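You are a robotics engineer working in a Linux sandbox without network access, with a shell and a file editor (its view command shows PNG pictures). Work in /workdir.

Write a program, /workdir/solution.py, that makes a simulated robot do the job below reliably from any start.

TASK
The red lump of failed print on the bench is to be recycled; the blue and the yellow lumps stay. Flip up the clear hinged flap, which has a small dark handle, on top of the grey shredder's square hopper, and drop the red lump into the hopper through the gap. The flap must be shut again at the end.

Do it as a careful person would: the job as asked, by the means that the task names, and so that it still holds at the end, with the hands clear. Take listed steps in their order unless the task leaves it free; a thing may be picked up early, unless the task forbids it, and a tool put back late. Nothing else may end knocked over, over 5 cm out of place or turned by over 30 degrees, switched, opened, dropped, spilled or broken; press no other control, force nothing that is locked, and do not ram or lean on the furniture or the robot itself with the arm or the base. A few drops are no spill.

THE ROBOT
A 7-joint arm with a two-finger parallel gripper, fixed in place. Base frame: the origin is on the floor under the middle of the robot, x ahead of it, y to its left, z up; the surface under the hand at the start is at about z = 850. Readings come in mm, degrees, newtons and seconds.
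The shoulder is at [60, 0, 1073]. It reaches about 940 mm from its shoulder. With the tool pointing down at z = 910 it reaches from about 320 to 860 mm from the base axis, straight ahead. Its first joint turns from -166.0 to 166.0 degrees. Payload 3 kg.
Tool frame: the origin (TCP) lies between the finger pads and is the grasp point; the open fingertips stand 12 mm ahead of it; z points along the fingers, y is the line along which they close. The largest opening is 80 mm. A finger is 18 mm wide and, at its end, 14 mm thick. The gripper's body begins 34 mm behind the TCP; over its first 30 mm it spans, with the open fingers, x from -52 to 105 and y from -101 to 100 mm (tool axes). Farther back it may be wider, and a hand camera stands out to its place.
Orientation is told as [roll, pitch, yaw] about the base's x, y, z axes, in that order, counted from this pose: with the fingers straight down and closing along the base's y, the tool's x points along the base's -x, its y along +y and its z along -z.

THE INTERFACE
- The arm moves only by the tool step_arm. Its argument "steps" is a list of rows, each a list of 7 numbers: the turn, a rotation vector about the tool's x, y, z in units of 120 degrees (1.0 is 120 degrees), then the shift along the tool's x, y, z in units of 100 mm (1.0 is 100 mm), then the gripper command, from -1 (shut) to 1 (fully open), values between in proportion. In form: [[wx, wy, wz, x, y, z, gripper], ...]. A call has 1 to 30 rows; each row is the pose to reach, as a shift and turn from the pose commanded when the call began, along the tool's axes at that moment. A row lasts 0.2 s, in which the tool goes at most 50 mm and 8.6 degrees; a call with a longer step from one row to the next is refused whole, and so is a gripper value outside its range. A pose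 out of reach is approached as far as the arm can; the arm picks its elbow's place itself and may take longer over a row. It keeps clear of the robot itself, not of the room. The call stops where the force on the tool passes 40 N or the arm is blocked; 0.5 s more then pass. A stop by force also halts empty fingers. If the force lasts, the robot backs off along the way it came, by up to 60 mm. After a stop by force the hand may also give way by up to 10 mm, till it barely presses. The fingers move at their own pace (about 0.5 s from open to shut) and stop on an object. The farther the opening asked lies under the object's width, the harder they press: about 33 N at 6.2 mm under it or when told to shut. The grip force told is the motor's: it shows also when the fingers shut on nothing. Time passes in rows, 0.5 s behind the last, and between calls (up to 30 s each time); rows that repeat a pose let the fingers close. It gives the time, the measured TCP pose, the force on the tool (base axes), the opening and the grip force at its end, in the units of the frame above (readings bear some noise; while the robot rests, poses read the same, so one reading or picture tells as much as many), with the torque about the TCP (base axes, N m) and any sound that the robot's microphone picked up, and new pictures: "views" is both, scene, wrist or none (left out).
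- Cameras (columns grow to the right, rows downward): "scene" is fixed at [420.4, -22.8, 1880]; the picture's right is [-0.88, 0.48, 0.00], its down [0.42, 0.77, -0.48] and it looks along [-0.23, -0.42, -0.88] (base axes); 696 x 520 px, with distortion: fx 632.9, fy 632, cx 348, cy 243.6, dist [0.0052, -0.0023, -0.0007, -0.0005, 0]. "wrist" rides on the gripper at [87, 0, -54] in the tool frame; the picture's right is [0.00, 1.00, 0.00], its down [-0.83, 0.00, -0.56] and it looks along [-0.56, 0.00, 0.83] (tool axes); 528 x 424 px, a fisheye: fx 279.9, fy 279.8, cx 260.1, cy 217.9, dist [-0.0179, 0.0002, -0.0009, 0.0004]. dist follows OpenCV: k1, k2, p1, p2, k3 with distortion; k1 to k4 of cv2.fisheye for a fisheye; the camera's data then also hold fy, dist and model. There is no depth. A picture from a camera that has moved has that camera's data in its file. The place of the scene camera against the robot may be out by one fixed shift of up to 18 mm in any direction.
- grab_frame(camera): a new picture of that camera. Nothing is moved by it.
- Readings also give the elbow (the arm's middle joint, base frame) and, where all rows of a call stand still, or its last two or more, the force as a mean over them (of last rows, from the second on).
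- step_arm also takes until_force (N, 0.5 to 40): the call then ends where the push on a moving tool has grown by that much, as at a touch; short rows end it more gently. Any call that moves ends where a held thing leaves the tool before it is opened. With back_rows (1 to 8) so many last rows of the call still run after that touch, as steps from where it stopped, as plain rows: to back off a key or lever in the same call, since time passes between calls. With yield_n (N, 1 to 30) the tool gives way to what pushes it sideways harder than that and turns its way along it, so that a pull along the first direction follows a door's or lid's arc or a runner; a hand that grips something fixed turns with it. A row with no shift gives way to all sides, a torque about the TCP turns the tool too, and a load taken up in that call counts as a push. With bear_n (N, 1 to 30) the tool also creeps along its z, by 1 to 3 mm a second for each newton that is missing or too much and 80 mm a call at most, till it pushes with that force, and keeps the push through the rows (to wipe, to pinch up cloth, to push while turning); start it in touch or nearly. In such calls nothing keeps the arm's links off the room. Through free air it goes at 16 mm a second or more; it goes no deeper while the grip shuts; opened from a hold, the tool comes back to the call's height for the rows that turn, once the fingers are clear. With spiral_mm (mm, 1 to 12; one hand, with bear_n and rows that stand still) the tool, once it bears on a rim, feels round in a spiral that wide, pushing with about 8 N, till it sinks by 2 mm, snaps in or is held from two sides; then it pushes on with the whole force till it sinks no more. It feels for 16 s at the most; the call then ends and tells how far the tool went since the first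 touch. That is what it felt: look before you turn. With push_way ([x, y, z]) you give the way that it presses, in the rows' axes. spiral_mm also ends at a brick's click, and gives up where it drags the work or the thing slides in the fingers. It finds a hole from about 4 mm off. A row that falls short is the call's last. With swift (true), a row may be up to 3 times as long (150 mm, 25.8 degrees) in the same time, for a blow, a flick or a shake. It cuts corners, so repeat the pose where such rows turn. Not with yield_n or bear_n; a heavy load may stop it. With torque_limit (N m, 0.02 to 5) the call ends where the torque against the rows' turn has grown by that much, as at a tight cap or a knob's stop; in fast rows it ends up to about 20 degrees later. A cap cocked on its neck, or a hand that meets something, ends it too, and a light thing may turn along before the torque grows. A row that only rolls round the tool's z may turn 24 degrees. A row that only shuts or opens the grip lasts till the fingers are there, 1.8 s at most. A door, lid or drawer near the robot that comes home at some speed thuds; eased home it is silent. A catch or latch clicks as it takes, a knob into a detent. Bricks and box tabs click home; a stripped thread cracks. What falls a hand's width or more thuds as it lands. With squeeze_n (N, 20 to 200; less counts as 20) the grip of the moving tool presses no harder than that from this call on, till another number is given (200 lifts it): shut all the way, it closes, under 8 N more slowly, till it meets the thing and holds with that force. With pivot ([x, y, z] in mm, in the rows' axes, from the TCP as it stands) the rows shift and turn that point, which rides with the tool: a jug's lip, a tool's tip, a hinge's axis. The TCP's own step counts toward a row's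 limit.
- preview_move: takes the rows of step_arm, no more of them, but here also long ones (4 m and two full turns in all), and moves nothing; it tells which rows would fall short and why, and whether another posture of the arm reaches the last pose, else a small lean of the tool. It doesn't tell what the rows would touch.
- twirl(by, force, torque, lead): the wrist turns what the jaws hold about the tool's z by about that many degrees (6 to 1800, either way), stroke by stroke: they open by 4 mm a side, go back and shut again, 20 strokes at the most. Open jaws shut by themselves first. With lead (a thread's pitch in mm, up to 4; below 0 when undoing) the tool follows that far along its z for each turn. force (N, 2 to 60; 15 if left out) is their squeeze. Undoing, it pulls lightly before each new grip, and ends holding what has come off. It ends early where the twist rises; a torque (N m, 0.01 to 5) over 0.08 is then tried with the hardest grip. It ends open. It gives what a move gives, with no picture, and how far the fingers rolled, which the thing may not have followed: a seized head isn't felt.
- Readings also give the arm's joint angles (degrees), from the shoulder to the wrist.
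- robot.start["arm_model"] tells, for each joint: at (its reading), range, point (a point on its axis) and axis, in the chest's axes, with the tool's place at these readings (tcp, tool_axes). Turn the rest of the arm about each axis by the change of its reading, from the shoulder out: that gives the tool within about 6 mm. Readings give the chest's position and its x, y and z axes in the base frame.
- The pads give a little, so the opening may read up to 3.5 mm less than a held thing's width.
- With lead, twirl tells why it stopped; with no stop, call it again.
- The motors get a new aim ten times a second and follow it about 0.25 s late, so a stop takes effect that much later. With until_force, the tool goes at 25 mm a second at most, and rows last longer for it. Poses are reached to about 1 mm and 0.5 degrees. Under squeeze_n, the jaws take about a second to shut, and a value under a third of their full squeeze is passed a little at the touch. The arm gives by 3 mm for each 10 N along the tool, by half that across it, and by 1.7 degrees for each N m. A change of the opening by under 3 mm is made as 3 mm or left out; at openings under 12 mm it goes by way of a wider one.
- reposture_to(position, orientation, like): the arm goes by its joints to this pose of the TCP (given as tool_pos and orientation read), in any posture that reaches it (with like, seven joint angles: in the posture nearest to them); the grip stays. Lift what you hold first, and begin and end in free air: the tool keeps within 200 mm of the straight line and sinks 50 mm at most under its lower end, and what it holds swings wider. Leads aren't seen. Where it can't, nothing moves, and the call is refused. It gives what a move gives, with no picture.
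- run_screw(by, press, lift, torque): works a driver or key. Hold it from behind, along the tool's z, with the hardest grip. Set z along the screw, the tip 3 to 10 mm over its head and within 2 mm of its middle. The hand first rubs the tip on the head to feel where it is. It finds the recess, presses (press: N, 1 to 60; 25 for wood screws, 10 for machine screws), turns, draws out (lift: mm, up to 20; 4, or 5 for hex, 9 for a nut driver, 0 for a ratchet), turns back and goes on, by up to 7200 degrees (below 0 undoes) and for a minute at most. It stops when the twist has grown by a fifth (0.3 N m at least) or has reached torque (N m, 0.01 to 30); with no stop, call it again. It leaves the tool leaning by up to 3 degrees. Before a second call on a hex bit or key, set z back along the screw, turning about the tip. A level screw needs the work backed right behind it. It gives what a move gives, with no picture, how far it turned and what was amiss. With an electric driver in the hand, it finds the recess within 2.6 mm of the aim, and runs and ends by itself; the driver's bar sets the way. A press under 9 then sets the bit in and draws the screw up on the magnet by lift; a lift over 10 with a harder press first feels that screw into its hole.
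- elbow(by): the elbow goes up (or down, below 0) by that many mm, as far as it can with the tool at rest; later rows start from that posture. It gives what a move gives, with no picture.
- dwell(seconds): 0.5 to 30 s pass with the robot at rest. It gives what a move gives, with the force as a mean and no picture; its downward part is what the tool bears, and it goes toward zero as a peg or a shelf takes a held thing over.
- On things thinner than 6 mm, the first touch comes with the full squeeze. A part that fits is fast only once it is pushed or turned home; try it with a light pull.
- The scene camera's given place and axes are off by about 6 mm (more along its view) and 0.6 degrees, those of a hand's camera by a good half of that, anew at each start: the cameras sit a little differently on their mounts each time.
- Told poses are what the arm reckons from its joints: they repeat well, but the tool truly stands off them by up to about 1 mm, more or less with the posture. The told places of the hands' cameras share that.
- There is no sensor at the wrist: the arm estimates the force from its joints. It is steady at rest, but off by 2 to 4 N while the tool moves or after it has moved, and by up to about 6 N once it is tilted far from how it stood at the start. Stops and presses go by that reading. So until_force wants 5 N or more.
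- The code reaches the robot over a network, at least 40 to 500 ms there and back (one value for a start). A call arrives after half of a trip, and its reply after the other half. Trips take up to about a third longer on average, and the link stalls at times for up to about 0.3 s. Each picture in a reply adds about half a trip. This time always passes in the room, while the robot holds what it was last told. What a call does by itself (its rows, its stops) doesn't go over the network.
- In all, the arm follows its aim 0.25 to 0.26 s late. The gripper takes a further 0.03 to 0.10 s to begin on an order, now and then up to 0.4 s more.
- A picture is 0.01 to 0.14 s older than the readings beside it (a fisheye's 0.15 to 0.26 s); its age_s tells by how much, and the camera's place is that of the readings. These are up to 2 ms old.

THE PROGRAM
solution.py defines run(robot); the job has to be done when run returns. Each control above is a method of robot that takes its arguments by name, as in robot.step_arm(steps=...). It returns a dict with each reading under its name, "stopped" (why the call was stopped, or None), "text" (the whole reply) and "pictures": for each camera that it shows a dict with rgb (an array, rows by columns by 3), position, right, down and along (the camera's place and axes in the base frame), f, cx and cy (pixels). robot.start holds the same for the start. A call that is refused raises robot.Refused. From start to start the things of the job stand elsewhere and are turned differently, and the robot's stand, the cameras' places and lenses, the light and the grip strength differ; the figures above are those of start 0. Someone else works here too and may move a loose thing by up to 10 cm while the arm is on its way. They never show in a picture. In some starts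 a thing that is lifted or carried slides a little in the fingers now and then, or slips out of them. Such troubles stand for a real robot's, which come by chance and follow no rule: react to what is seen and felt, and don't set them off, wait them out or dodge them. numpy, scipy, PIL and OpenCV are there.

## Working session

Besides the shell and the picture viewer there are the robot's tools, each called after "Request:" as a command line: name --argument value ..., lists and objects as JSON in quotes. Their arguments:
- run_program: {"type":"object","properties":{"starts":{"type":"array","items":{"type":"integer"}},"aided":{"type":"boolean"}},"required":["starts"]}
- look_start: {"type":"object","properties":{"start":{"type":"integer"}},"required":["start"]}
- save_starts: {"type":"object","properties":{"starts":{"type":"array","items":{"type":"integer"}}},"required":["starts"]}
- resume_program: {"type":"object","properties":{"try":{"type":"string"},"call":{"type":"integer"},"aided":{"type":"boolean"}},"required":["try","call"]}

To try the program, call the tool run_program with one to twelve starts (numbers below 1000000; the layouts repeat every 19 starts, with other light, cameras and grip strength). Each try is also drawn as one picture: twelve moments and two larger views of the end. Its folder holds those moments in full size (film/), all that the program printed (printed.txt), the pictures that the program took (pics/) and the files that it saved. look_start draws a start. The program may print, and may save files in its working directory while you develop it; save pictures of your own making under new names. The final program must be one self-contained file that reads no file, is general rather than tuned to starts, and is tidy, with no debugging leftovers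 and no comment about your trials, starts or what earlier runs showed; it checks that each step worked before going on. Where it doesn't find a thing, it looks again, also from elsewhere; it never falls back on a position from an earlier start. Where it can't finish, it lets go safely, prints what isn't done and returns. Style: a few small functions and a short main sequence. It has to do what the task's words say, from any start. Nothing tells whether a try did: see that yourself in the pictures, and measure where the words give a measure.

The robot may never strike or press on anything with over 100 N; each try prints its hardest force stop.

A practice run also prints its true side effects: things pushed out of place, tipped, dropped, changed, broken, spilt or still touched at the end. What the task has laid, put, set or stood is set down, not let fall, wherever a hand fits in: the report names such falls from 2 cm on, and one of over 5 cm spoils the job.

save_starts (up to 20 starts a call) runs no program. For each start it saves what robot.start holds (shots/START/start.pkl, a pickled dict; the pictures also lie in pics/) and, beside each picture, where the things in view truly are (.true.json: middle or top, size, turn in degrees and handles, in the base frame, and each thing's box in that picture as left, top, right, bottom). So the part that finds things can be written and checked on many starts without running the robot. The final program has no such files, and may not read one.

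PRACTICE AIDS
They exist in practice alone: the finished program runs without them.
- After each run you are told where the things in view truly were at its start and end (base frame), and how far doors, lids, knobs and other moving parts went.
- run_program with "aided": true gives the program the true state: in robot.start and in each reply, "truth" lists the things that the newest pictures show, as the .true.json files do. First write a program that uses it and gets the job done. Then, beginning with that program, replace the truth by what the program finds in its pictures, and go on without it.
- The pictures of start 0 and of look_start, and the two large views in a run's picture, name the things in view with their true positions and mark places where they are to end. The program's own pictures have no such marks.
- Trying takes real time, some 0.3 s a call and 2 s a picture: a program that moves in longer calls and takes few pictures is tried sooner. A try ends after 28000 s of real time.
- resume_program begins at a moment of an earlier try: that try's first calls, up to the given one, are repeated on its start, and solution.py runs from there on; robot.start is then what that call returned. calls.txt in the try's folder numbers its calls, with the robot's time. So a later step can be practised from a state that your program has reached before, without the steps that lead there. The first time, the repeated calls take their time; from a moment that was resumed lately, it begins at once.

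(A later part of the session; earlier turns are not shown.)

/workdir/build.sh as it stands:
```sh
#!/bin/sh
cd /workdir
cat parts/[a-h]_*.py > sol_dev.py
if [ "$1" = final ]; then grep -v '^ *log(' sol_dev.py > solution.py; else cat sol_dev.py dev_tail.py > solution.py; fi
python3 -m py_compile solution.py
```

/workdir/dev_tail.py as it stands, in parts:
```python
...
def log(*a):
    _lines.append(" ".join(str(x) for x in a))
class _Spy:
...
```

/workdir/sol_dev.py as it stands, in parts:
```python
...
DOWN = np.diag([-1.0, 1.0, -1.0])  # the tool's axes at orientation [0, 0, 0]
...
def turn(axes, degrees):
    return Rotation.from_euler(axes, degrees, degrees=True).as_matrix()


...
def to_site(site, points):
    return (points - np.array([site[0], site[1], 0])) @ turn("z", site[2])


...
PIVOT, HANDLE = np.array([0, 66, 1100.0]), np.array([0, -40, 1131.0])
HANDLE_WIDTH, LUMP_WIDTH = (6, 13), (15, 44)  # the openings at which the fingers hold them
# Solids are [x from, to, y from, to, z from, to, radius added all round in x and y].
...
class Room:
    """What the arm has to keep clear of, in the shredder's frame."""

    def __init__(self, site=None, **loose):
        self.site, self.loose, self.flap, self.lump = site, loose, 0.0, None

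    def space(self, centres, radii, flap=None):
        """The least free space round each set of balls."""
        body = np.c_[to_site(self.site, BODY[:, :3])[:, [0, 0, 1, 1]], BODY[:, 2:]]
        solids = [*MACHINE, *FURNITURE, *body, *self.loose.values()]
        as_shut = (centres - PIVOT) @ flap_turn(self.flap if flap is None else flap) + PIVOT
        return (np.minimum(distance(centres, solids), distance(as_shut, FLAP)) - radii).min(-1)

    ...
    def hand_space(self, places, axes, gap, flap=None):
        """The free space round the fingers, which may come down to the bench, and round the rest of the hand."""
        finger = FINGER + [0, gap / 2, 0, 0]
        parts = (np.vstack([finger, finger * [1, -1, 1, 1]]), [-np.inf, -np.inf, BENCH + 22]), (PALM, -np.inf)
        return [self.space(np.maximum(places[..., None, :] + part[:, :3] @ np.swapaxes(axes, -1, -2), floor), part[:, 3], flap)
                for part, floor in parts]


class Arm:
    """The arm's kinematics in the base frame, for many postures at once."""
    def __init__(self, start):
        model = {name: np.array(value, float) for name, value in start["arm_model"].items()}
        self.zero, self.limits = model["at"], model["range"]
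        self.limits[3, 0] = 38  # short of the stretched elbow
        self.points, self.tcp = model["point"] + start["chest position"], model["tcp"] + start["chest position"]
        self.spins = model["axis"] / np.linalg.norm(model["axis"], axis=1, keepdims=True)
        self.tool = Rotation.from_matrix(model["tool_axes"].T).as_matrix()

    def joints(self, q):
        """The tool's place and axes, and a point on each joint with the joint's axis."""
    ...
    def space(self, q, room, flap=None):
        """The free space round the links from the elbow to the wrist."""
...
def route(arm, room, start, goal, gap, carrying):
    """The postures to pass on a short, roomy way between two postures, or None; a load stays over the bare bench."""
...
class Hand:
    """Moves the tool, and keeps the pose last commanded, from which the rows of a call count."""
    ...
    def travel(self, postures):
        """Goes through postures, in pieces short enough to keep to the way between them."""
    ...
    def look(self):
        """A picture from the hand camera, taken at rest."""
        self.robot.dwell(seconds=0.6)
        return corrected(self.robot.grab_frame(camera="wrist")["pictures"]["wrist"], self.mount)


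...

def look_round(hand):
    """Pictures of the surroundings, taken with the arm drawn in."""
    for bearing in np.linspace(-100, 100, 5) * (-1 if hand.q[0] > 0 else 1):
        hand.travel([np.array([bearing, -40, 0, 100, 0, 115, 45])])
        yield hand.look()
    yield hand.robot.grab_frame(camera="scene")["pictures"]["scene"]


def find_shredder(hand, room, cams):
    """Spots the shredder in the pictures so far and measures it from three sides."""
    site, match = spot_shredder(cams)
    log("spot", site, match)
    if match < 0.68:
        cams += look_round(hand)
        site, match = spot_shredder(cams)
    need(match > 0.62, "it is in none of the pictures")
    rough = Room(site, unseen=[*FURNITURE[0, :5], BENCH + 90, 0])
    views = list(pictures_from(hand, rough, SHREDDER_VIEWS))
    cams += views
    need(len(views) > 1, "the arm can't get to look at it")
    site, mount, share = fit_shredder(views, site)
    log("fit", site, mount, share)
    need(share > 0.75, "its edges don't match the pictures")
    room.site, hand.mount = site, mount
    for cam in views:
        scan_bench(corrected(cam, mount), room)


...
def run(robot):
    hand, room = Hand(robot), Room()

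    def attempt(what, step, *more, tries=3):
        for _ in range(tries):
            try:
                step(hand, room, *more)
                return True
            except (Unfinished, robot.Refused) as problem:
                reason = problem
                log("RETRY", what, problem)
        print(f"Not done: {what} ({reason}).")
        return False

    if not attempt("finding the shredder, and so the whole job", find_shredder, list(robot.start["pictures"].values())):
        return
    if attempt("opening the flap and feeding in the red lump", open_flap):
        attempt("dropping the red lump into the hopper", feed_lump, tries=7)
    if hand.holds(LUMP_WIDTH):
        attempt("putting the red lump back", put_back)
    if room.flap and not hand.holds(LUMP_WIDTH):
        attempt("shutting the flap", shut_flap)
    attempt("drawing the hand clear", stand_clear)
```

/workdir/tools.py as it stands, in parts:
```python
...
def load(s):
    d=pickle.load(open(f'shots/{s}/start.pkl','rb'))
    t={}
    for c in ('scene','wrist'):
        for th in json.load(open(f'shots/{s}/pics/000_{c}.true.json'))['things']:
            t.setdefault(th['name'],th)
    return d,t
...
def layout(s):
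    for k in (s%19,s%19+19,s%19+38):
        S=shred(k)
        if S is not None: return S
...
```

View /workdir/pics/hop.png

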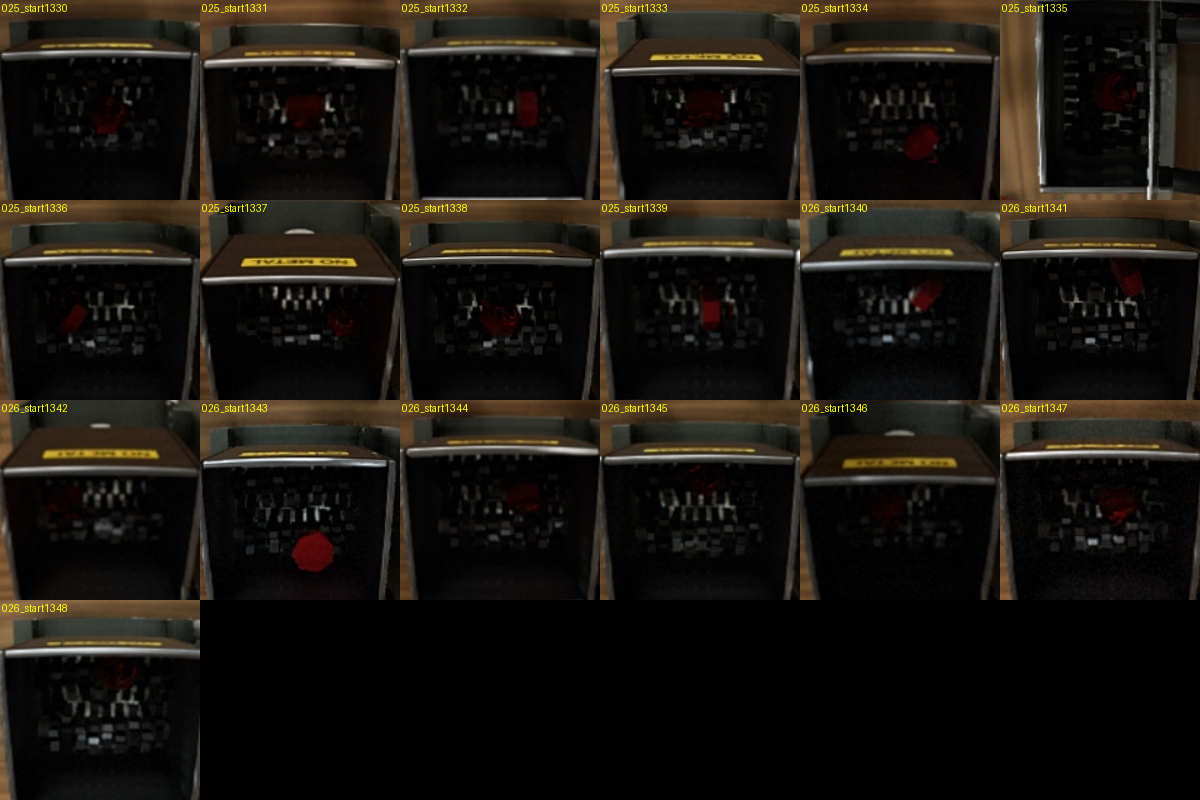

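```bash
cd /workdir && python3 - <<'E'
import json,glob
f=sorted(glob.glob('shots/1/pics/*.true.json'))
for x in f[:1]:
    for t in json.load(open(x)): 
        if 'failed' in t['name']: print(t)
E
for s in 026_start1340 026_start1345 026_start1348 025_start1334; do echo == $s; grep -E "^lump" runs/$s/log.txt | cut -c1-130; awk '/^lump/{p=1} p' runs/$s/log.txt | head -16 | tail -15| cut -c1-110; done
```

```text
== 026_start1340
lump [ 115.8 -221.6  859. ] [ 115.9 -222.2  859. ] axes [-0.7 -0.6 -0.3] [ 0.3  0.2 -0.9] [19.  18.5] {'blue': array([   4.3, -150
   29 step 54.5 [344.8, 597.1, 917.6] F [-1.2, -0.9, -0.3] gap 53.6 0.0   
   30 step 57.4 [344.0, 597.2, 867.0] F [-1.3, -0.2, 1.8] gap 53.6 0.0   
   31 step 59.4 [344.0, 597.0, 867.0] F [-1.2, -0.3, 1.7] gap 32.6 42.0   
   32 step 61.2 [344.6, 596.9, 966.4] F [-0.7, 1.4, -2.6] gap 32.6 41.0   
route 46 210 3 187
   33 repo 64.8 [196.5, 580.8, 1179.0] F [-0.3, -1.6, 0.0] gap 31.4 36.7   
   34 repo 66.2 [139.7, 638.1, 1178.2] F [-0.2, -1.0, -1.4] gap 31.4 36.4   
   35 step 68.1 [129.1, 648.2, 1120.2] F [-1.3, -2.1, -0.1] gap 28.1 40.7   
   36 step 70.9 [120.0, 657.1, 1071.4] F [-2.1, 0.0, 1.2] gap 28.1 40.9   
   37 step 72.4 [120.1, 657.1, 1071.6] F [-2.0, 0.0, 1.4] gap 48.1 0.0   
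   38 step 74.2 [140.3, 637.0, 1179.0] F [-2.7, -0.9, -0.8] gap 48.1 0.2   
route 26 21 2 98
   39 step 75.7 [140.1, 637.3, 1178.6] F [-2.2, -0.5, -0.8] gap 79.9 0.1   
   40 repo 78.0 [124.3, 653.8, 1255.5] F [-0.1, -1.4, -0.4] gap 79.9 0.0   
route 20 36 3 164
== 026_start1345
lump [ 19.6 -99.3 859. ] [  19.5 -101.1  859. ] axes [-0.  -0.9 -0.3] [ 0.   0.3 -0.9] [ 8.  16.1] {'blue': array([ -74.7, -151. ]
   30 step 48.8 [434.2, -36.9, 914.0] F [-0.2, -0.2, -0.3] gap 54.2 0.1   
   31 step 51.5 [446.4, -49.1, 867.2] F [-0.5, 1.4, -0.2] gap 54.2 0.0   
   32 step 52.7 [446.3, -49.2, 867.2] F [-0.7, 1.5, -0.4] gap 32.5 37.0   
   33 step 54.4 [421.7, -24.9, 961.5] F [-0.6, 0.3, -0.1] gap 32.5 36.8   
route 14 47 3 208
   34 repo 57.3 [446.3, -21.2, 1180.0] F [0.4, 0.2, -0.8] gap 32.5 36.9   
   35 repo 59.0 [502.7, -78.2, 1180.7] F [-0.1, -0.1, -0.8] gap 28.7 36.8   
   36 step 60.3 [509.0, -85.1, 1121.0] F [0.3, -0.7, 0.1] gap 28.7 36.5   
   37 step 62.9 [515.7, -91.1, 1071.6] F [0.1, -0.4, 0.0] gap 28.7 36.0   
   38 step 64.2 [515.6, -91.1, 1071.7] F [0.1, -0.5, -0.2] gap 47.9 0.0   
   39 step 65.8 [502.0, -77.6, 1180.5] F [0.2, -0.7, -0.9] gap 47.9 0.1   
route 22 13 2 76
   40 step 67.2 [502.1, -77.6, 1180.2] F [0.0, -0.8, -0.6] gap 79.8 0.0   
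   41 repo 68.9 [525.8, -101.4, 1255.2] F [-0.1, 0.1, -0.7] gap 79.8 0.1   
route 24 36 3 159
== 026_start1348
lump [ 268.9 -187.7  859. ] [ 269.9 -188.1  859. ] axes [ 0.9 -0.3 -0.4] [-0.4  0.1 -0.9] [19.  14.2] {'blue': array([  -5.2, -149
   27 step 49.8 [619.4, 312.6, 916.5] F [0.0, -3.8, -1.2] gap 53.6 0.0   
   28 step 52.7 [619.0, 312.5, 867.2] F [0.4, -1.6, -0.9] gap 53.6 0.1   
   29 step 54.7 [619.0, 312.6, 867.4] F [0.4, -1.6, -1.0] gap 32.2 25.2   
   30 step 56.6 [618.4, 312.8, 966.9] F [-0.7, -3.3, -1.0] gap 32.2 25.0   
route 43 608 4 404
   31 repo 62.7 [450.0, 339.8, 1180.3] F [-1.0, -1.4, 0.0] gap 29.9 25.2   
   32 repo 64.7 [401.2, 361.0, 1180.0] F [0.9, -1.6, 0.5] gap 29.9 24.4   
   33 repo 66.7 [350.0, 371.6, 1178.3] F [2.1, -1.0, 0.6] gap 29.9 24.7   
   34 repo 68.1 [349.7, 451.4, 1178.1] F [1.2, -2.4, -0.2] gap 29.9 24.6   
   35 step 69.7 [349.9, 466.7, 1120.3] F [1.4, -2.3, -1.3] gap 29.9 24.4   
   36 step 72.5 [349.5, 479.4, 1071.6] F [-0.3, -2.8, 1.2] gap 29.9 24.3   
   37 step 74.0 [349.6, 479.2, 1071.7] F [-0.3, -2.8, 1.2] gap 47.8 0.2   
   38 step 75.9 [350.2, 451.0, 1177.8] F [0.2, -0.6, 0.4] gap 47.8 0.1   
route 29 25 3 101
   39 step 77.6 [350.0, 451.2, 1178.0] F [0.0, -0.2, -0.1] gap 79.8 0.1   
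== 025_start1334
lump [ 281.5 -193.5  859. ] [ 283.1 -195.2  859. ] axes [-0.8 -0.4  0.5] [-0.4 -0.2 -0.9] [19.  19.5] {'blue': array([  -0.4, -151
   30 step 53.5 [194.1, -238.4, 916.9] F [-0.8, -1.6, 2.6] gap 53.6 0.1   
   31 step 56.2 [194.1, -239.0, 867.0] F [0.6, -0.6, 1.9] gap 53.6 0.1   
   32 step 58.0 [194.1, -239.0, 867.0] F [0.6, -0.5, 1.8] gap 33.8 26.4   
   33 step 59.8 [194.2, -238.5, 967.6] F [-0.2, 0.2, -0.2] gap 33.8 25.9   
route 35 132 3 204
   34 repo 62.3 [218.2, -261.9, 1030.3] F [-0.3, 0.0, -0.2] gap 33.8 26.2   
   35 repo 64.3 [503.5, -147.9, 1180.8] F [0.4, 0.7, -0.9] gap 32.5 26.1   
   36 step 65.7 [510.5, -156.2, 1120.7] F [1.3, 0.5, -0.2] gap 32.5 26.2   
   37 step 68.5 [515.9, -162.0, 1072.1] F [0.8, 0.3, 0.0] gap 32.5 25.4   
   38 step 69.8 [515.9, -162.0, 1072.2] F [0.8, 0.3, 0.2] gap 47.7 0.0   
   39 step 71.5 [502.4, -148.7, 1180.4] F [0.4, 1.4, 0.1] gap 47.7 0.0   
route 22 15 3 79
   40 step 73.1 [502.4, -148.7, 1180.2] F [0.3, 1.4, 0.3] gap 79.7 0.2   
   41 repo 74.6 [502.1, -148.9, 1299.7] F [-0.1, 0.5, -1.2] gap 79.7 0.1   
   42 repo 76.0 [525.8, -172.5, 1255.7] F [0.0, -0.4, 0.9] gap 79.7 0.1   Traceback (most recent call last):
  File "<stdin>", line 5, in <module>
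TypeError: string indices must be integers, not 'str'
```

View /workdir/runs/026_start1340/film.png

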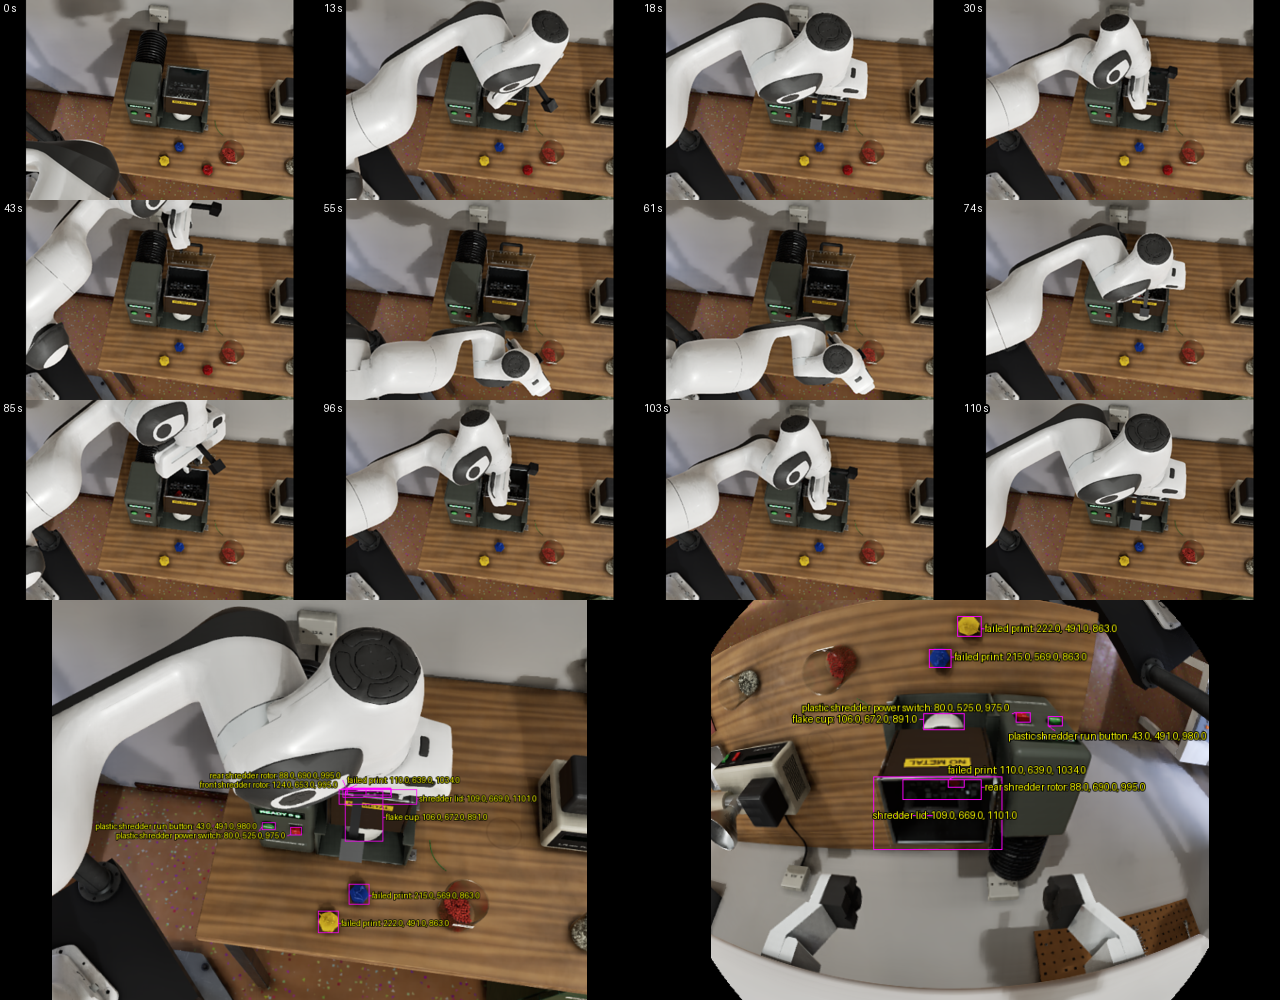

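```bash
cd /workdir && cp dev_tail_plain.py dev_tail.py && cat >> dev_tail.py <<'E'

_spy_get = _Spy.__getattr__
def _watch(self, name):
    inner = _spy_get(self, name)
    def call(**kw):
        r = inner(**kw)
        if name in ("reposture_to", "step_arm") and 15 < r["finger_gap"] < 44 and r["grasp_force"] > 10:
            g = self._r.grab_frame(camera="wrist")
            axes = turn("xyz", r["orientation"]) @ DOWN
            for t in g["truth"]:
                if t["name"] == "failed print":
                    off = (np.array(t["centre"]) - r["tool_pos"]) @ axes
                    if np.linalg.norm(off) < 40: log("HELD", off, r["finger_gap"], {k: v for k, v in t.items() if k not in ("name", "box", "centre")})
        return r
    return call
_Spy.__getattr__ = _watch
E
cp dev_tail.py dev_tail_watch.py; ./build.sh; python3 -c "
import json,glob
f=sorted(glob.glob('shots/1/pics/*.true.json'))[0]
print(open(f).read()[:900])"
```

```text
{"time_s": 0.0, "things": [{"name": "failed print", "centre": [308.0, 257.0, 863.0], "size": [36.0, 31.0, 27.0], "yaw": -35.0, "tilt": 0, "foot_top_z": [850.0, 877.0], "box": [327, 255, 352, 280]}, {"name": "shredder hopper", "top": [500.0, 300.0, 1015.0], "size": [120.0, 100.0], "yaw": -90.0}]}
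```

Request:
run_program --starts '[1340,1345,1348]' --aided true

```text
start 1340: the program ran to its end; ended at 112 s after 62 calls; force stops 0; side effects: none; picture: runs/027_start1340/film.png
truly, at the start (base frame, mm): failed print middle [345.0, 597.0, 863.0], turned 49.0 degrees; shredder hopper top [106.0, 672.0, 1015.0], turned 45.0 degrees
truly, at the end (base frame, mm): failed print middle [72.0, 645.0, 1028.0], turned -68.0 degrees; shredder lid middle [109.0, 669.0, 1101.0], turned to -0.0 degrees (shut 0.0, open 100.0); front shredder rotor middle [124.0, 653.0, 995.0], turned to -0.1 degrees (shut 0.0, open 360.0); plastic shredder power switch middle [80.0, 525.0, 975.0], turned to 7.0 degrees (shut -7.0, open 7.0); rear shredder rotor middle [88.0, 690.0, 995.0], turned to 0.0 degrees (shut 0.0, open 360.0); plastic shredder run button middle [43.0, 491.0, 980.0], slid to -0.0 (shut 0.0, open 3.0); failed print middle [215.0, 569.0, 863.0], turned -175.0 degrees; flake cup middle [106.0, 672.0, 891.0], turned 45.0 degrees; failed print middle [222.0, 491.0, 863.0], turned -125.0 degrees
truly, parts that move: shredder lid turns from 0 (shut) to 100 (open) degrees: -0 at the start, -0 to 75.3 on the way, -0 at the end; front shredder rotor turns from 0 (shut) to 360 (open) degrees: 0 at the start, -0.1 to 0 on the way, -0.1 at the end; plastic shredder power switch turns from -7 (shut) to 7 (open) degrees: 7 at the start, 7 to 7 on the way, 7 at the end; rear shredder rotor turns from 0 (shut) to 360 (open) degrees: 0 at the start, 0 to 0 on the way, 0 at the end; plastic shredder run button slides from 0 (shut) to 3 (open) mm: -0 at the start, -0 to -0 on the way, -0 at the end; filament extruder heater switch turns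 from -7 (shut) to 7 (open) degrees: -7 at the start, -7 to -7 on the way, -7 at the end

start 1345: the program ran to its end; ended at 99 s after 65 calls; force stops 0; side effects: none; picture: runs/027_start1345/film.png
truly, at the start (base frame, mm): failed print middle [444.0, -48.0, 863.0], turned 115.0 degrees; shredder hopper top [530.0, -106.0, 1015.0], turned -135.0 degrees; shredder lid middle [527.0, -103.0, 1101.0], turned to -0.0 degrees (shut 0.0, open 100.0); front shredder rotor middle [512.0, -88.0, 995.0], turned to 0.0 degrees (shut 0.0, open 360.0); rear shredder rotor middle [549.0, -124.0, 995.0], turned to 0.0 degrees (shut 0.0, open 360.0); plastic shredder power switch middle [556.0, 41.0, 975.0], turned to 7.0 degrees (shut -7.0, open 7.0)
truly, at the end (base frame, mm): failed print middle [510.0, -95.0, 1033.0], turned 112.0 degrees; shredder hopper top [530.0, -106.0, 1015.0], turned -135.0 degrees; shredder lid middle [527.0, -103.0, 1101.0], turned to -0.0 degrees (shut 0.0, open 100.0); front shredder rotor middle [512.0, -88.0, 995.0], turned to 0.0 degrees (shut 0.0, open 360.0); plastic shredder power switch middle [556.0, 41.0, 975.0], turned to 7.0 degrees (shut -7.0, open 7.0); rear shredder rotor middle [549.0, -124.0, 995.0], turned to 0.0 degrees (shut 0.0, open 360.0); plastic shredder run button middle [593.0, 74.0, 980.0], slid to -0.0 (shut 0.0, open 3.0); flake cup middle [530.0, -106.0, 891.0], turned -135.0 degrees; failed print middle [477.0, 53.0, 863.0], turned 5.0 degrees; failed print middle [470.0, 131.0, 863.0], turned 55.0 degrees
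truly, parts that move: shredder lid turns from 0 (shut) to 100 (open) degrees: -0 at the start, -0 to 84.4 on the way, -0 at the end; front shredder rotor turns from 0 (shut) to 360 (open) degrees: 0 at the start, 0 to 0 on the way, 0 at the end; rear shredder rotor turns from 0 (shut) to 360 (open) degrees: 0 at the start, 0 to 0 on the way, 0 at the end; plastic shredder power switch turns from -7 (shut) to 7 (open) degrees: 7 at the start, 7 to 7 on the way, 7 at the end; plastic shredder run button slides from 0 (shut) to 3 (open) mm: -0 at the start, -0 to -0 on the way, -0 at the end

start 1348: the program ran to its end; ended at 117 s after 66 calls; force stops 0; side effects: none; picture: runs/027_start1348/film.png
truly, at the start (base frame, mm): failed print middle [620.0, 313.0, 863.0], turned -63.0 degrees; shredder lid middle [350.0, 496.0, 1101.0], turned to -0.0 degrees (shut 0.0, open 100.0); plastic shredder run button middle [178.0, 417.0, 980.0], slid to -0.0 (shut 0.0, open 3.0); plastic shredder power switch middle [228.0, 415.0, 975.0], turned to 7.0 degrees (shut -7.0, open 7.0); front shredder rotor middle [350.0, 474.0, 995.0], turned to 0.0 degrees (shut 0.0, open 360.0); rear shredder rotor middle [350.0, 526.0, 995.0], turned to 0.0 degrees (shut 0.0, open 360.0)
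truly, at the end (base frame, mm): failed print middle [321.0, 499.0, 1025.0], turned -119.0 degrees; shredder lid middle [350.0, 496.0, 1101.0], turned to -0.0 degrees (shut 0.0, open 100.0); front shredder rotor middle [350.0, 474.0, 995.0], turned to 0.0 degrees (shut 0.0, open 360.0); plastic shredder power switch middle [228.0, 415.0, 975.0], turned to 7.0 degrees (shut -7.0, open 7.0); rear shredder rotor middle [350.0, 526.0, 995.0], turned to -0.0 degrees (shut 0.0, open 360.0); plastic shredder run button middle [178.0, 417.0, 980.0], slid to -0.0 (shut 0.0, open 3.0); failed print middle [345.0, 350.0, 863.0], turned 140.0 degrees; flake cup middle [350.0, 500.0, 891.0], turned 0.0 degrees; failed print middle [295.0, 290.0, 863.0], turned -170.0 degrees
truly, parts that move: shredder lid turns from 0 (shut) to 100 (open) degrees: -0 at the start, -0 to 78.6 on the way, -0 at the end; plastic shredder run button slides from 0 (shut) to 3 (open) mm: -0 at the start, -0 to -0 on the way, -0 at the end; plastic shredder power switch turns from -7 (shut) to 7 (open) degrees: 7 at the start, 7 to 7 on the way, 7 at the end; front shredder rotor turns from 0 (shut) to 360 (open) degrees: 0 at the start, 0 to 0 on the way, 0 at the end; rear shredder rotor turns from 0 (shut) to 360 (open) degrees: 0 at the start, 0 to 0 on the way, -0 at the end; filament extruder heater switch turns from -7 (shut) to 7 (open) degrees: -7 at the start, -7 to -7 on the way, -7 at the end; filament extruder auger switch turns from -7 (shut) to 7 (open) degrees: -7 at the start, -7 to -7 on the way, -7 at the end
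```

```bash
cd /workdir && grep -H HELD runs/027_*/log.txt | cut -c1-220; ls runs/027_start1340/pics | grep png
```

```text
runs/027_start1340/log.txt:HELD [ 0.2 -0.5  3.2] 32.6 {'size': [36.0, 31.0, 27.0], 'yaw': 49.0, 'tilt': 0, 'foot_top_z': [850.0, 877.0]}
runs/027_start1340/log.txt:HELD [-0.3  0.3  2.7] 32.6 {'size': [36.0, 31.0, 27.0], 'yaw': 49.0, 'tilt': 0, 'foot_top_z': [947.0, 974.0]}
runs/027_start1340/log.txt:HELD [ 0.6 -0.5  3.7] 32.6 {'size': [36.0, 31.0, 27.0], 'yaw': 99.0, 'tilt': 0, 'foot_top_z': [1161.0, 1188.0]}
runs/027_start1340/log.txt:HELD [ 0.9 -0.3  4. ] 32.6 {'size': [36.0, 31.0, 27.0], 'yaw': 99.0, 'tilt': 0, 'foot_top_z': [1103.0, 1130.0]}
runs/027_start1340/log.txt:HELD [0.  0.  2.9] 32.6 {'size': [36.0, 31.0, 27.0], 'yaw': 99.0, 'tilt': 0, 'foot_top_z': [1055.0, 1082.0]}
runs/027_start1345/log.txt:HELD [3.8 0.1 1.8] 32.5 {'size': [36.0, 31.0, 27.0], 'yaw': 115.0, 'tilt': 0, 'foot_top_z': [850.0, 877.0]}
runs/027_start1345/log.txt:HELD [7.4 0.1 1.2] 28.7 {'size': [36.0, 31.0, 27.0], 'yaw': 136.0, 'tilt': 6, 'foot_top_z': [941.0, 972.0]}
runs/027_start1345/log.txt:HELD [8.2 0.7 2.4] 28.7 {'size': [36.0, 31.0, 27.0], 'yaw': 136.0, 'tilt': 15, 'foot_top_z': [1158.0, 1195.0]}
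runs/027_start1345/log.txt:HELD [ 8.6 -0.   2.3] 28.7 {'size': [36.0, 31.0, 27.0], 'yaw': 136.0, 'tilt': 15, 'foot_top_z': [1159.0, 1195.0]}
runs/027_start1345/log.txt:HELD [8.  0.8 2.4] 28.7 {'size': [36.0, 31.0, 27.0], 'yaw': 136.0, 'tilt': 15, 'foot_top_z': [1099.0, 1135.0]}
runs/027_start1345/log.txt:HELD [7.7 0.7 2.3] 28.7 {'size': [36.0, 31.0, 27.0], 'yaw': 137.0, 'tilt': 20, 'foot_top_z': [1049.0, 1088.0]}
runs/027_start1348/log.txt:HELD [ 1.3 -0.   2.6] 32.4 {'size': [36.0, 31.0, 27.0], 'yaw': -63.0, 'tilt': 0, 'foot_top_z': [850.0, 877.0]}
runs/027_start1348/log.txt:HELD [ 1.1 -0.6  2.4] 32.4 {'size': [36.0, 31.0, 27.0], 'yaw': -63.0, 'tilt': 0, 'foot_top_z': [950.0, 977.0]}
runs/027_start1348/log.txt:HELD [ 2.3 -0.5  3.1] 32.4 {'size': [36.0, 31.0, 27.0], 'yaw': -63.0, 'tilt': 0, 'foot_top_z': [1164.0, 1191.0]}
runs/027_start1348/log.txt:HELD [2.2 0.  2.3] 32.4 {'size': [36.0, 31.0, 27.0], 'yaw': -98.0, 'tilt': 10, 'foot_top_z': [1160.0, 1195.0]}
runs/027_start1348/log.txt:HELD [2.1 0.  3.2] 32.4 {'size': [36.0, 31.0, 27.0], 'yaw': -134.0, 'tilt': 10, 'foot_top_z': [1157.0, 1192.0]}
runs/027_start1348/log.txt:HELD [ 2.  -0.1  2.8] 32.4 {'size': [36.0, 31.0, 27.0], 'yaw': -134.0, 'tilt': 10, 'foot_top_z': [1157.0, 1192.0]}
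runs/027_start1348/log.txt:HELD [1.6 0.  2.8] 32.4 {'size': [36.0, 31.0, 27.0], 'yaw': -134.0, 'tilt': 10, 'foot_top_z': [1099.0, 1134.0]}
runs/027_start1348/log.txt:HELD [1.4 0.4 2.6] 32.4 {'size': [36.0, 31.0, 27.0], 'yaw': -134.0, 'tilt': 10, 'foot_top_z': [1051.0, 1086.0]}
000_scene.png
000_wrist.png
003_wrist.png
010_wrist.png
015_wrist.png
036_wrist.png
041_wrist.png
044_wrist.png
047_wrist.png
049_wrist.png
052_wrist.png
059_wrist.png
```

```bash
cd /workdir && cat tools.py | head -50; python3 - <<'E'
import glob,re,numpy as np
from tools import *
import sol_dev as D
np.set_printoptions(suppress=True,precision=1,linewidth=200)
E1,E2=[],[]
for d in sorted(glob.glob('runs/02[567]_*')):
    s=int(d.split('start')[1]); L=open(d+'/log.txt').read().split('\n')
    arr=lambda l:[np.array(x.split(),float) for x in re.findall(r'\[([-0-9. ]+)\]',l)]
    site=arr([l for l in L if l.startswith('fit')][-1])[0]
    a=arr([l for l in L if l.startswith('lump')][-1])
    _,t=load(s%19); true=np.array(t['failed print']['centre'])
    tl=D.to_site(site,true)
    x=a[2][:2]/np.linalg.norm(a[2][:2]); y=np.array([-x[1],x[0]])
    e1=np.array([(a[0]-tl)[:2]@x,(a[0]-tl)[:2]@y]); e2=np.array([(a[1]-tl)[:2]@x,(a[1]-tl)[:2]@y])
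    print(s,s%19,e1,e2,a[3][2]); E1.append(e1);E2.append(e2)
print(np.mean(E1,0),np.std(E1,0),np.mean(E2,0),np.std(E2,0))
E
```

```text
import pickle, json, numpy as np, cv2
def load(s):
    d=pickle.load(open(f'shots/{s}/start.pkl','rb'))
    t={}
    for c in ('scene','wrist'):
        for th in json.load(open(f'shots/{s}/pics/000_{c}.true.json'))['things']:
            t.setdefault(th['name'],th)
    return d,t
def montage(ims,cols,path):
    h=max(i.shape[0] for i in ims); w=max(i.shape[1] for i in ims)
    rows=(len(ims)+cols-1)//cols
    M=np.zeros((rows*h,cols*w,3),np.uint8)
    for k,i in enumerate(ims):
        M[k//cols*h:k//cols*h+i.shape[0],k%cols*w:k%cols*w+i.shape[1]]=i
    cv2.imwrite(path,M[...,::-1])
def shred(s):
    d,t=load(s)
    if 'shredder hopper' in t:
        h=t['shredder hopper']; return np.array([h['top'][0],h['top'][1],h['yaw']])
    if 'shredder lid' in t:
        l=t['shredder lid']; p=np.array(l['pivot'][:2]); q=np.array(l['handles'][0][:2]); b=(p-q)/np.linalg.norm(p-q)
        return np.r_[p-66*b, np.degrees(np.arctan2(-b[0],b[1]))]
def Rz(a):
    a=np.radians(a); return np.array([[np.cos(a),-np.sin(a),0],[np.sin(a),np.cos(a),0],[0,0,1]])
from scipy.spatial.transform import Rotation as Rot
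R0=np.diag([-1.,1,-1])
def rot(o): return Rot.from_euler('xyz',o,degrees=True).as_matrix()@R0
def proj(c,P):
    P=np.asarray(P,float); d=P-np.array(c['position'])
    x,y,z=d@np.array(c['right']),d@np.array(c['down']),d@np.array(c['along'])
    k=c['dist']
    if c['model']=='fisheye':
        r=np.hypot(x,y)+1e-9; t=np.arctan2(r,z); s=t*(1+k[0]*t**2+k[1]*t**4+k[2]*t**6+k[3]*t**8)/r
        u,v=x*s,y*s
    else:
        x,y=x/z,y/z; r2=x*x+y*y; s=1+k[0]*r2+k[1]*r2**2+k[4]*r2**3
        u=x*s+2*k[2]*x*y+k[3]*(r2+2*x*x); v=y*s+k[2]*(r2+2*y*y)+2*k[3]*x*y
    return np.stack([c['cx']+c['f']*u,c['cy']+c['fy']*v],-1)
def plane(c,o,ex,ey,xr,yr,s=3,grid=20,gamma=0.7):
    xs=np.arange(xr[0],xr[1],1/s); ys=np.arange(yr[0],yr[1],1/s)
    P=np.array(o)+xs[None,:,None]*np.array(ex)+ys[:,None,None]*np.array(ey)
    uv=proj(c,P).astype(np.float32)
    im=cv2.remap(c['rgb'],uv[...,0],uv[...,1],cv2.INTER_CUBIC)
    im=(255*(im/255.)**gamma).astype(np.uint8)
    if grid:
        ov=im.copy()
        for x in range(int(np.ceil(xr[0]/grid))*grid,xr[1],grid):
            u=int((x-xr[0])*s); cv2.line(ov,(u,0),(u,im.shape[0]),(0,255,255),1); cv2.putText(im,str(x),(u+2,12),0,.4,(255,255,0),1)
        for y in range(int(np.ceil(yr[0]/grid))*grid,yr[1],grid):
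            v=int((y-yr[0])*s); cv2.line(ov,(0,v),(im.shape[1],v),(0,255,255),1); cv2.putText(im,str(y),(2,v-2),0,.4,(255,255,0),1)
1330 0 [ 1.2 -1.2] [-0.3 -0.5] -1.0
1331 1 [1.2 1.2] [-0.1 -0.4] -1.0
1332 2 [-0.7  0.5] [-0.8 -1. ] -0.9
1333 3 [-1.7  0.8] [0.4 0.5] -0.9
1334 4 [ 1.2 -2.1] [0.5 0.2] -0.9
1335 5 [-3.1 -0.3] [-5.6  1. ] -0.8
1336 6 [-0.6  2.9] [-0.2  0.5] -0.9
1337 7 [0.8 2.2] [-0.6  0.7] -1.0
1338 8 [-0.1  0.1] [ 0.1 -0.8] -0.9
1339 9 [-1.9  1. ] [-0.9  0.2] -1.0
1340 10 [ 0.2 -0.6] [ 0.5 -0.1] -0.9
1341 11 [0.7 0.6] [1.  0.2] -0.9
1342 12 [-0.7  1.5] [-0.2 -0.1] -1.0
1343 13 [-1.  -0.3] [ 0.9 -1.4] -0.9
1344 14 [-2.   1.2] [-0.9  0. ] -1.0
1345 15 [-2.2 -0.8] [-0.4 -0.9] -0.9
1346 16 [-2.4 -0.4] [ 1.4 -1.9] -0.9
1347 17 [ 1.8 -0. ] [ 0.3 -1.2] -0.9
1348 18 [-0.9 -0.8] [ 0.2 -0.9] -0.9
1340 10 [ 0.1 -0.3] [ 0.3 -0.5] -1.0
1345 15 [-2.2 -0.5] [-0.  -0.7] -0.9
1348 18 [-0.2 -0.1] [ 0.5 -0.1] -0.9
[-0.6  0.2] [1.3 1.1] [-0.2 -0.3] [1.3 0.7]
```

```bash
cd /workdir && cp dev_tail_plain.py dev_tail.py && ./build.sh && export OMP_NUM_THREADS=1 && tail -12 tools.py && python3 - <<'E'
import glob,re,numpy as np,os
from tools import *
import sol_dev as D
np.set_printoptions(suppress=True,precision=0,linewidth=200)
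ss=sorted(int(x) for x in os.listdir('shots'))
print(len(ss), np.unique([np.round(load(s)[0]['chest position']) for s in ss],axis=0))
for post in ([-40,0,100,0,115,45],[-50,0,95,0,100,45],[-45,0,110,0,120,45]):
  print(post)
  for s in range(19):
    d,t=load(s); S=layout(s); arm=D.Arm(d); room=D.Room(S)
    q=np.array([[b,*post] for b in range(-100,101,25)],float)
    at,f,_,_=arm.joints(q)
    sp=np.min([*room.hand_space(D.to_site(S,at),D.turn('z',-S[2])@f,80),arm.space(q,room)],0)
    if s==0: print(at[4],f[4].round(2).tolist())
    if sp.min()<40: print(s,S,sp)
E
```

```text
        S=shred(k)
        if S is not None: return S
def ray(c,u,v):
    x,y=(u-c['cx'])/c['f'],(v-c['cy'])/c['fy']
    if c['model']=='fisheye':
        r=np.hypot(x,y); t=r
        for i in range(5): t=r/(1+c['dist'][0]*t*t+c['dist'][1]*t**4)
        x,y,z=x/r*np.sin(t),y/r*np.sin(t),np.cos(t)
    else: z=1
    return x*np.array(c['right'])+y*np.array(c['down'])+z*np.array(c['along'])
def hit(c,u,v,axis,val):
    d=ray(c,u,v); return np.array(c['position'])+d*(val-c['position'][axis])/d[axis]
118 [[  -0.   -0. 1073.]]
[-40, 0, 100, 0, 115, 45]
[ 317.   -0. 1433.] [[-0.7, 0.7, 0.09], [0.71, 0.71, 0.0], [-0.06, 0.06, -1.0]]
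0 [ 250. -450.  180.] [92. 41. 36. 34. 44. 97. 86. 54.  7.]
1 [500. 300. -90.] [92. 41. 36. 34. 44. 97. 86. 54.  7.]
2 [450. 300. -90.] [92. 41. 36. 34. 44. 97. 86. 54.  7.]
3 [350. 600.   0.] [92. 41. 35. 34. 44. 97. 86. 54.  7.]
4 [ 530. -177. -135.] [92. 42. 36. 34. 44. 97. 86. 54.  7.]
5 [177. 742. -45.] [92. 41. 35. 34. 44. 97. 86. 54.  7.]
6 [450. 300. -90.] [92. 41. 35. 34. 44. 97. 86. 53.  7.]
7 [500. 550. -90.] [92. 42. 36. 34. 44. 97. 86. 54.  7.]
8 [450. 300. -90.] [92. 41. 36. 34. 44. 97. 86. 54.  7.]
9 [500. 250. -90.] [92. 42. 36. 34. 44. 97. 86. 54.  7.]
10 [106. 672.  45.] [92. 41. 36. 34. 44. 97. 86. 54.  7.]
11 [450. 300. -90.] [92. 41. 36. 34. 44. 97. 86. 54.  7.]
12 [601. 460. -45.] [92. 42. 36. 34. 44. 97. 86. 54.  7.]
13 [450. 300. -90.] [92. 41. 36. 34. 44. 97. 86. 54.  7.]
14 [450. 250. -90.] [92. 41. 36. 34. 44. 97. 86. 53.  7.]
15 [ 530. -106. -135.] [92. 41. 35. 34. 44. 97. 86. 54.  7.]
16 [700. 250. -90.] [92. 42. 36. 34. 44. 97. 86. 54.  7.]
17 [318. 530.  45.] [92. 41. 36. 34. 44. 97. 86. 54.  7.]
18 [350. 500.   0.] [92. 41. 36. 34. 44. 97. 86. 54.  7.]
[-50, 0, 95, 0, 100, 45]
[ 275.   -0. 1550.] [[-0.58, 0.58, 0.57], [0.71, 0.71, -0.0], [-0.41, 0.41, -0.82]]
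0 [ 250. -450.  180.] [100.  18. -22. -20.  24.  60.  79.  88.  38.]
1 [500. 300. -90.] [100.  18. -22. -20.  24.  60.  79.  89.  38.]
2 [450. 300. -90.] [100.  18. -22. -20.  24.  60.  79.  88.  38.]
3 [350. 600.   0.] [100.  18. -22. -20.  24.  60.  79.  88.  38.]
4 [ 530. -177. -135.] [100.  18. -22. -20.  24.  60.  79.  89.  38.]
5 [177. 742. -45.] [100.  18. -22. -20.  24.  60.  79.  89.  38.]
6 [450. 300. -90.] [100.  18. -22. -20.  24.  60.  79.  88.  38.]
7 [500. 550. -90.] [100.  18. -22. -20.  24.  60.  79.  89.  38.]
8 [450. 300. -90.] [100.  18. -22. -20.  24.  60.  79.  89.  38.]
9 [500. 250. -90.] [100.  18. -22. -20.  24.  60.  79.  88.  38.]
10 [106. 672.  45.] [100.  18. -22. -20.  24.  60.  79.  88.  38.]
11 [450. 300. -90.] [100.  18. -22. -20.  24.  60.  79.  88.  38.]
12 [601. 460. -45.] [100.  18. -22. -20.  24.  60.  79.  89.  38.]
13 [450. 300. -90.] [100.  18. -22. -20.  24.  60.  79.  88.  38.]
14 [450. 250. -90.] [100.  18. -22. -20.  24.  60.  79.  88.  38.]
15 [ 530. -106. -135.] [100.  18. -22. -20.  24.  60.  79.  88.  38.]
16 [700. 250. -90.] [100.  18. -22. -20.  24.  60.  79.  89.  38.]
17 [318. 530.  45.] [100.  18. -22. -20.  24.  60.  79.  88.  38.]
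18 [350. 500.   0.] [100.  18. -22. -20.  24.  60.  79.  89.  38.]
[-45, 0, 110, 0, 120, 45]
[ 278.   -0. 1378.] [[-0.7, 0.7, -0.09], [0.71, 0.71, 0.0], [0.06, -0.06, -1.0]]
0 [ 250. -450.  180.] [ 94.  28.  10.   9.  32. 101.  85.  45. -13.]
1 [500. 300. -90.] [ 95.  28.  10.   9.  32. 101.  85.  45. -13.]
2 [450. 300. -90.] [ 94.  28.  10.   9.  32. 101.  85.  45. -13.]
3 [350. 600.   0.] [ 95.  28.  10.   9.  32. 100.  85.  45. -13.]
4 [ 530. -177. -135.] [ 95.  28.  11.   9.  32. 101.  85.  45. -13.]
5 [177. 742. -45.] [ 95.  28.  10.   9.  32. 100.  85.  45. -13.]
6 [450. 300. -90.] [ 94.  28.  10.   9.  32. 101.  85.  45. -13.]
7 [500. 550. -90.] [ 95.  28.  10.   9.  32. 101.  85.  45. -13.]
8 [450. 300. -90.] [ 95.  28.  10.   9.  32. 101.  85.  45. -13.]
9 [500. 250. -90.] [ 95.  28.  10.   9.  32. 101.  85.  45. -13.]
10 [106. 672.  45.] [ 95.  28.  10.   9.  32. 101.  85.  45. -13.]
11 [450. 300. -90.] [ 94.  28.  10.   9.  32. 101.  85.  45. -13.]
12 [601. 460. -45.] [ 95.  28.  10.   9.  32. 101.  85.  45. -13.]
13 [450. 300. -90.] [ 94.  28.  10.   9.  32. 101.  85.  45. -13.]
14 [450. 250. -90.] [ 94.  28.  10.   9.  32. 101.  85.  45. -13.]
15 [ 530. -106. -135.] [ 94.  28.  10.   9.  32. 101.  85.  45. -13.]
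16 [700. 250. -90.] [ 95.  28.  11.   9.  32. 101.  85.  45. -13.]
17 [318. 530.  45.] [ 95.  28.  10.   9.  32. 100.  85.  45. -13.]
18 [350. 500.   0.] [ 95.  28.  10.   9.  32. 101.  85.  45. -13.]
```

```bash
cd /workdir && python3 - <<'E'
p='parts/h_job.py'; s=open(p).read()
old=s[s.index("def look_round(hand):"):s.index("def find_shredder")]
new='''def look_round(hand, room):
    """Pictures of the surroundings, taken with the arm drawn in."""
    for bearing in sorted((-90, -30, 30, 90), key=lambda bearing: abs(bearing - hand.q[0])):
        hand.travel(route(hand.arm, room, hand.q, np.array([bearing, -35, 0, 95, 0, 115, 0]), 80, False) or [])
        yield hand.look()
    yield hand.robot.grab_frame(camera="scene")["pictures"]["scene"]


'''
s=s.replace(old,new).replace("cams += look_round(hand)","cams += look_round(hand, room)")
s=s.replace("hand, room = Hand(robot), Room()","hand, room = Hand(robot), Room(OUT_OF_REACH)")
open(p,'w').write(s)
p='parts/d_model.py'; s=open(p).read()
s=s.replace("def __init__(self, site=None, **loose):","def __init__(self, site, **loose):")
s=s.replace("HANDLE_WIDTH, LUMP_WIDTH =","OUT_OF_REACH = np.array([0, 3000, 0])  # stands for the shredder's site until it is found\nHANDLE_WIDTH, LUMP_WIDTH =")
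open(p,'w').write(s)
E
cp dev_tail_plain.py dev_tail.py && cat >> dev_tail.py <<'E'

# --- test harness: the first pictures are useless
_find = find_shredder
def find_shredder(hand, room, cams):
    for i in range(2): cams[i] = {**cams[i], "position": np.array([0, 0, 5000.0]), "along": np.array([0, 0, 1.0])}
    _find(hand, room, cams)
    raise SystemExit
_run2 = run
def run(robot):
    with suppress(SystemExit): _run2(robot)
E
cp dev_tail.py dev_tail_blind.py; ./build.sh; export OMP_NUM_THREADS=1; cat > t_round.py <<'E'
from tools import *
import sol_dev as D, os, time
from multiprocessing import Pool
np.set_printoptions(suppress=True,precision=0,linewidth=200)
D.log=lambda *a: None
def one(s):
    d,t=load(s); S=layout(s); arm=D.Arm(d); true=D.Room(S); room=D.Room(D.OUT_OF_REACH); q=np.array(d['joint angles']); out=[]; t0=time.time()
    def sp(q):
        at,f,_,_=arm.joints(q); return np.min([*true.hand_space(D.to_site(S,at),D.turn('z',-S[2])@f,80),arm.space(q,true)],0)
    first=sp(q[None])[0]
    for b in sorted((-90,-30,30,90),key=lambda b:abs(b-q[0])):
        g=np.array([b,-35,0,95,0,115,0]); w=D.route(arm,room,q,g,80,False)
        if not w: out.append(np.nan); continue
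        ww=[q,*w]; out.append(sp(np.vstack([np.linspace(a,b,40) for a,b in zip(ww,ww[1:])])).min()); q=g
    return s,first,np.array(out),time.time()-t0
if __name__=='__main__':
    with Pool(2) as p:
        for s,f,o,t in p.imap(one,sorted(int(x) for x in os.listdir('shots'))):
            if not o.min()>25 or t>4: print(s,s%19,round(f),o,round(t),flush=True)
E
time python3 t_round.py
```

```text
24 5 -47 [-47.  28.  28.  55.] 2
25 6 2 [ 2. 28. 55. 55.] 0
55 17 -18 [-18.  28.  28.  55.] 0
62 5 22 [22. 28. 28. 55.] 0
83 7 1 [ 1. 28. 55. 55.] 0
100 5 -1 [-1. 28. 55. 55.] 0
105 10 -29 [-29.  28.  28.  55.] 1
124 10 20 [20. 28. 55. 55.] 0
214 5 12 [12. 27. 27. 55.] 0
606 17 3 [-19.  28.  55.  55.] 0
real	0m9.971s
user	0m19.013s
sys	0m0.191s
```

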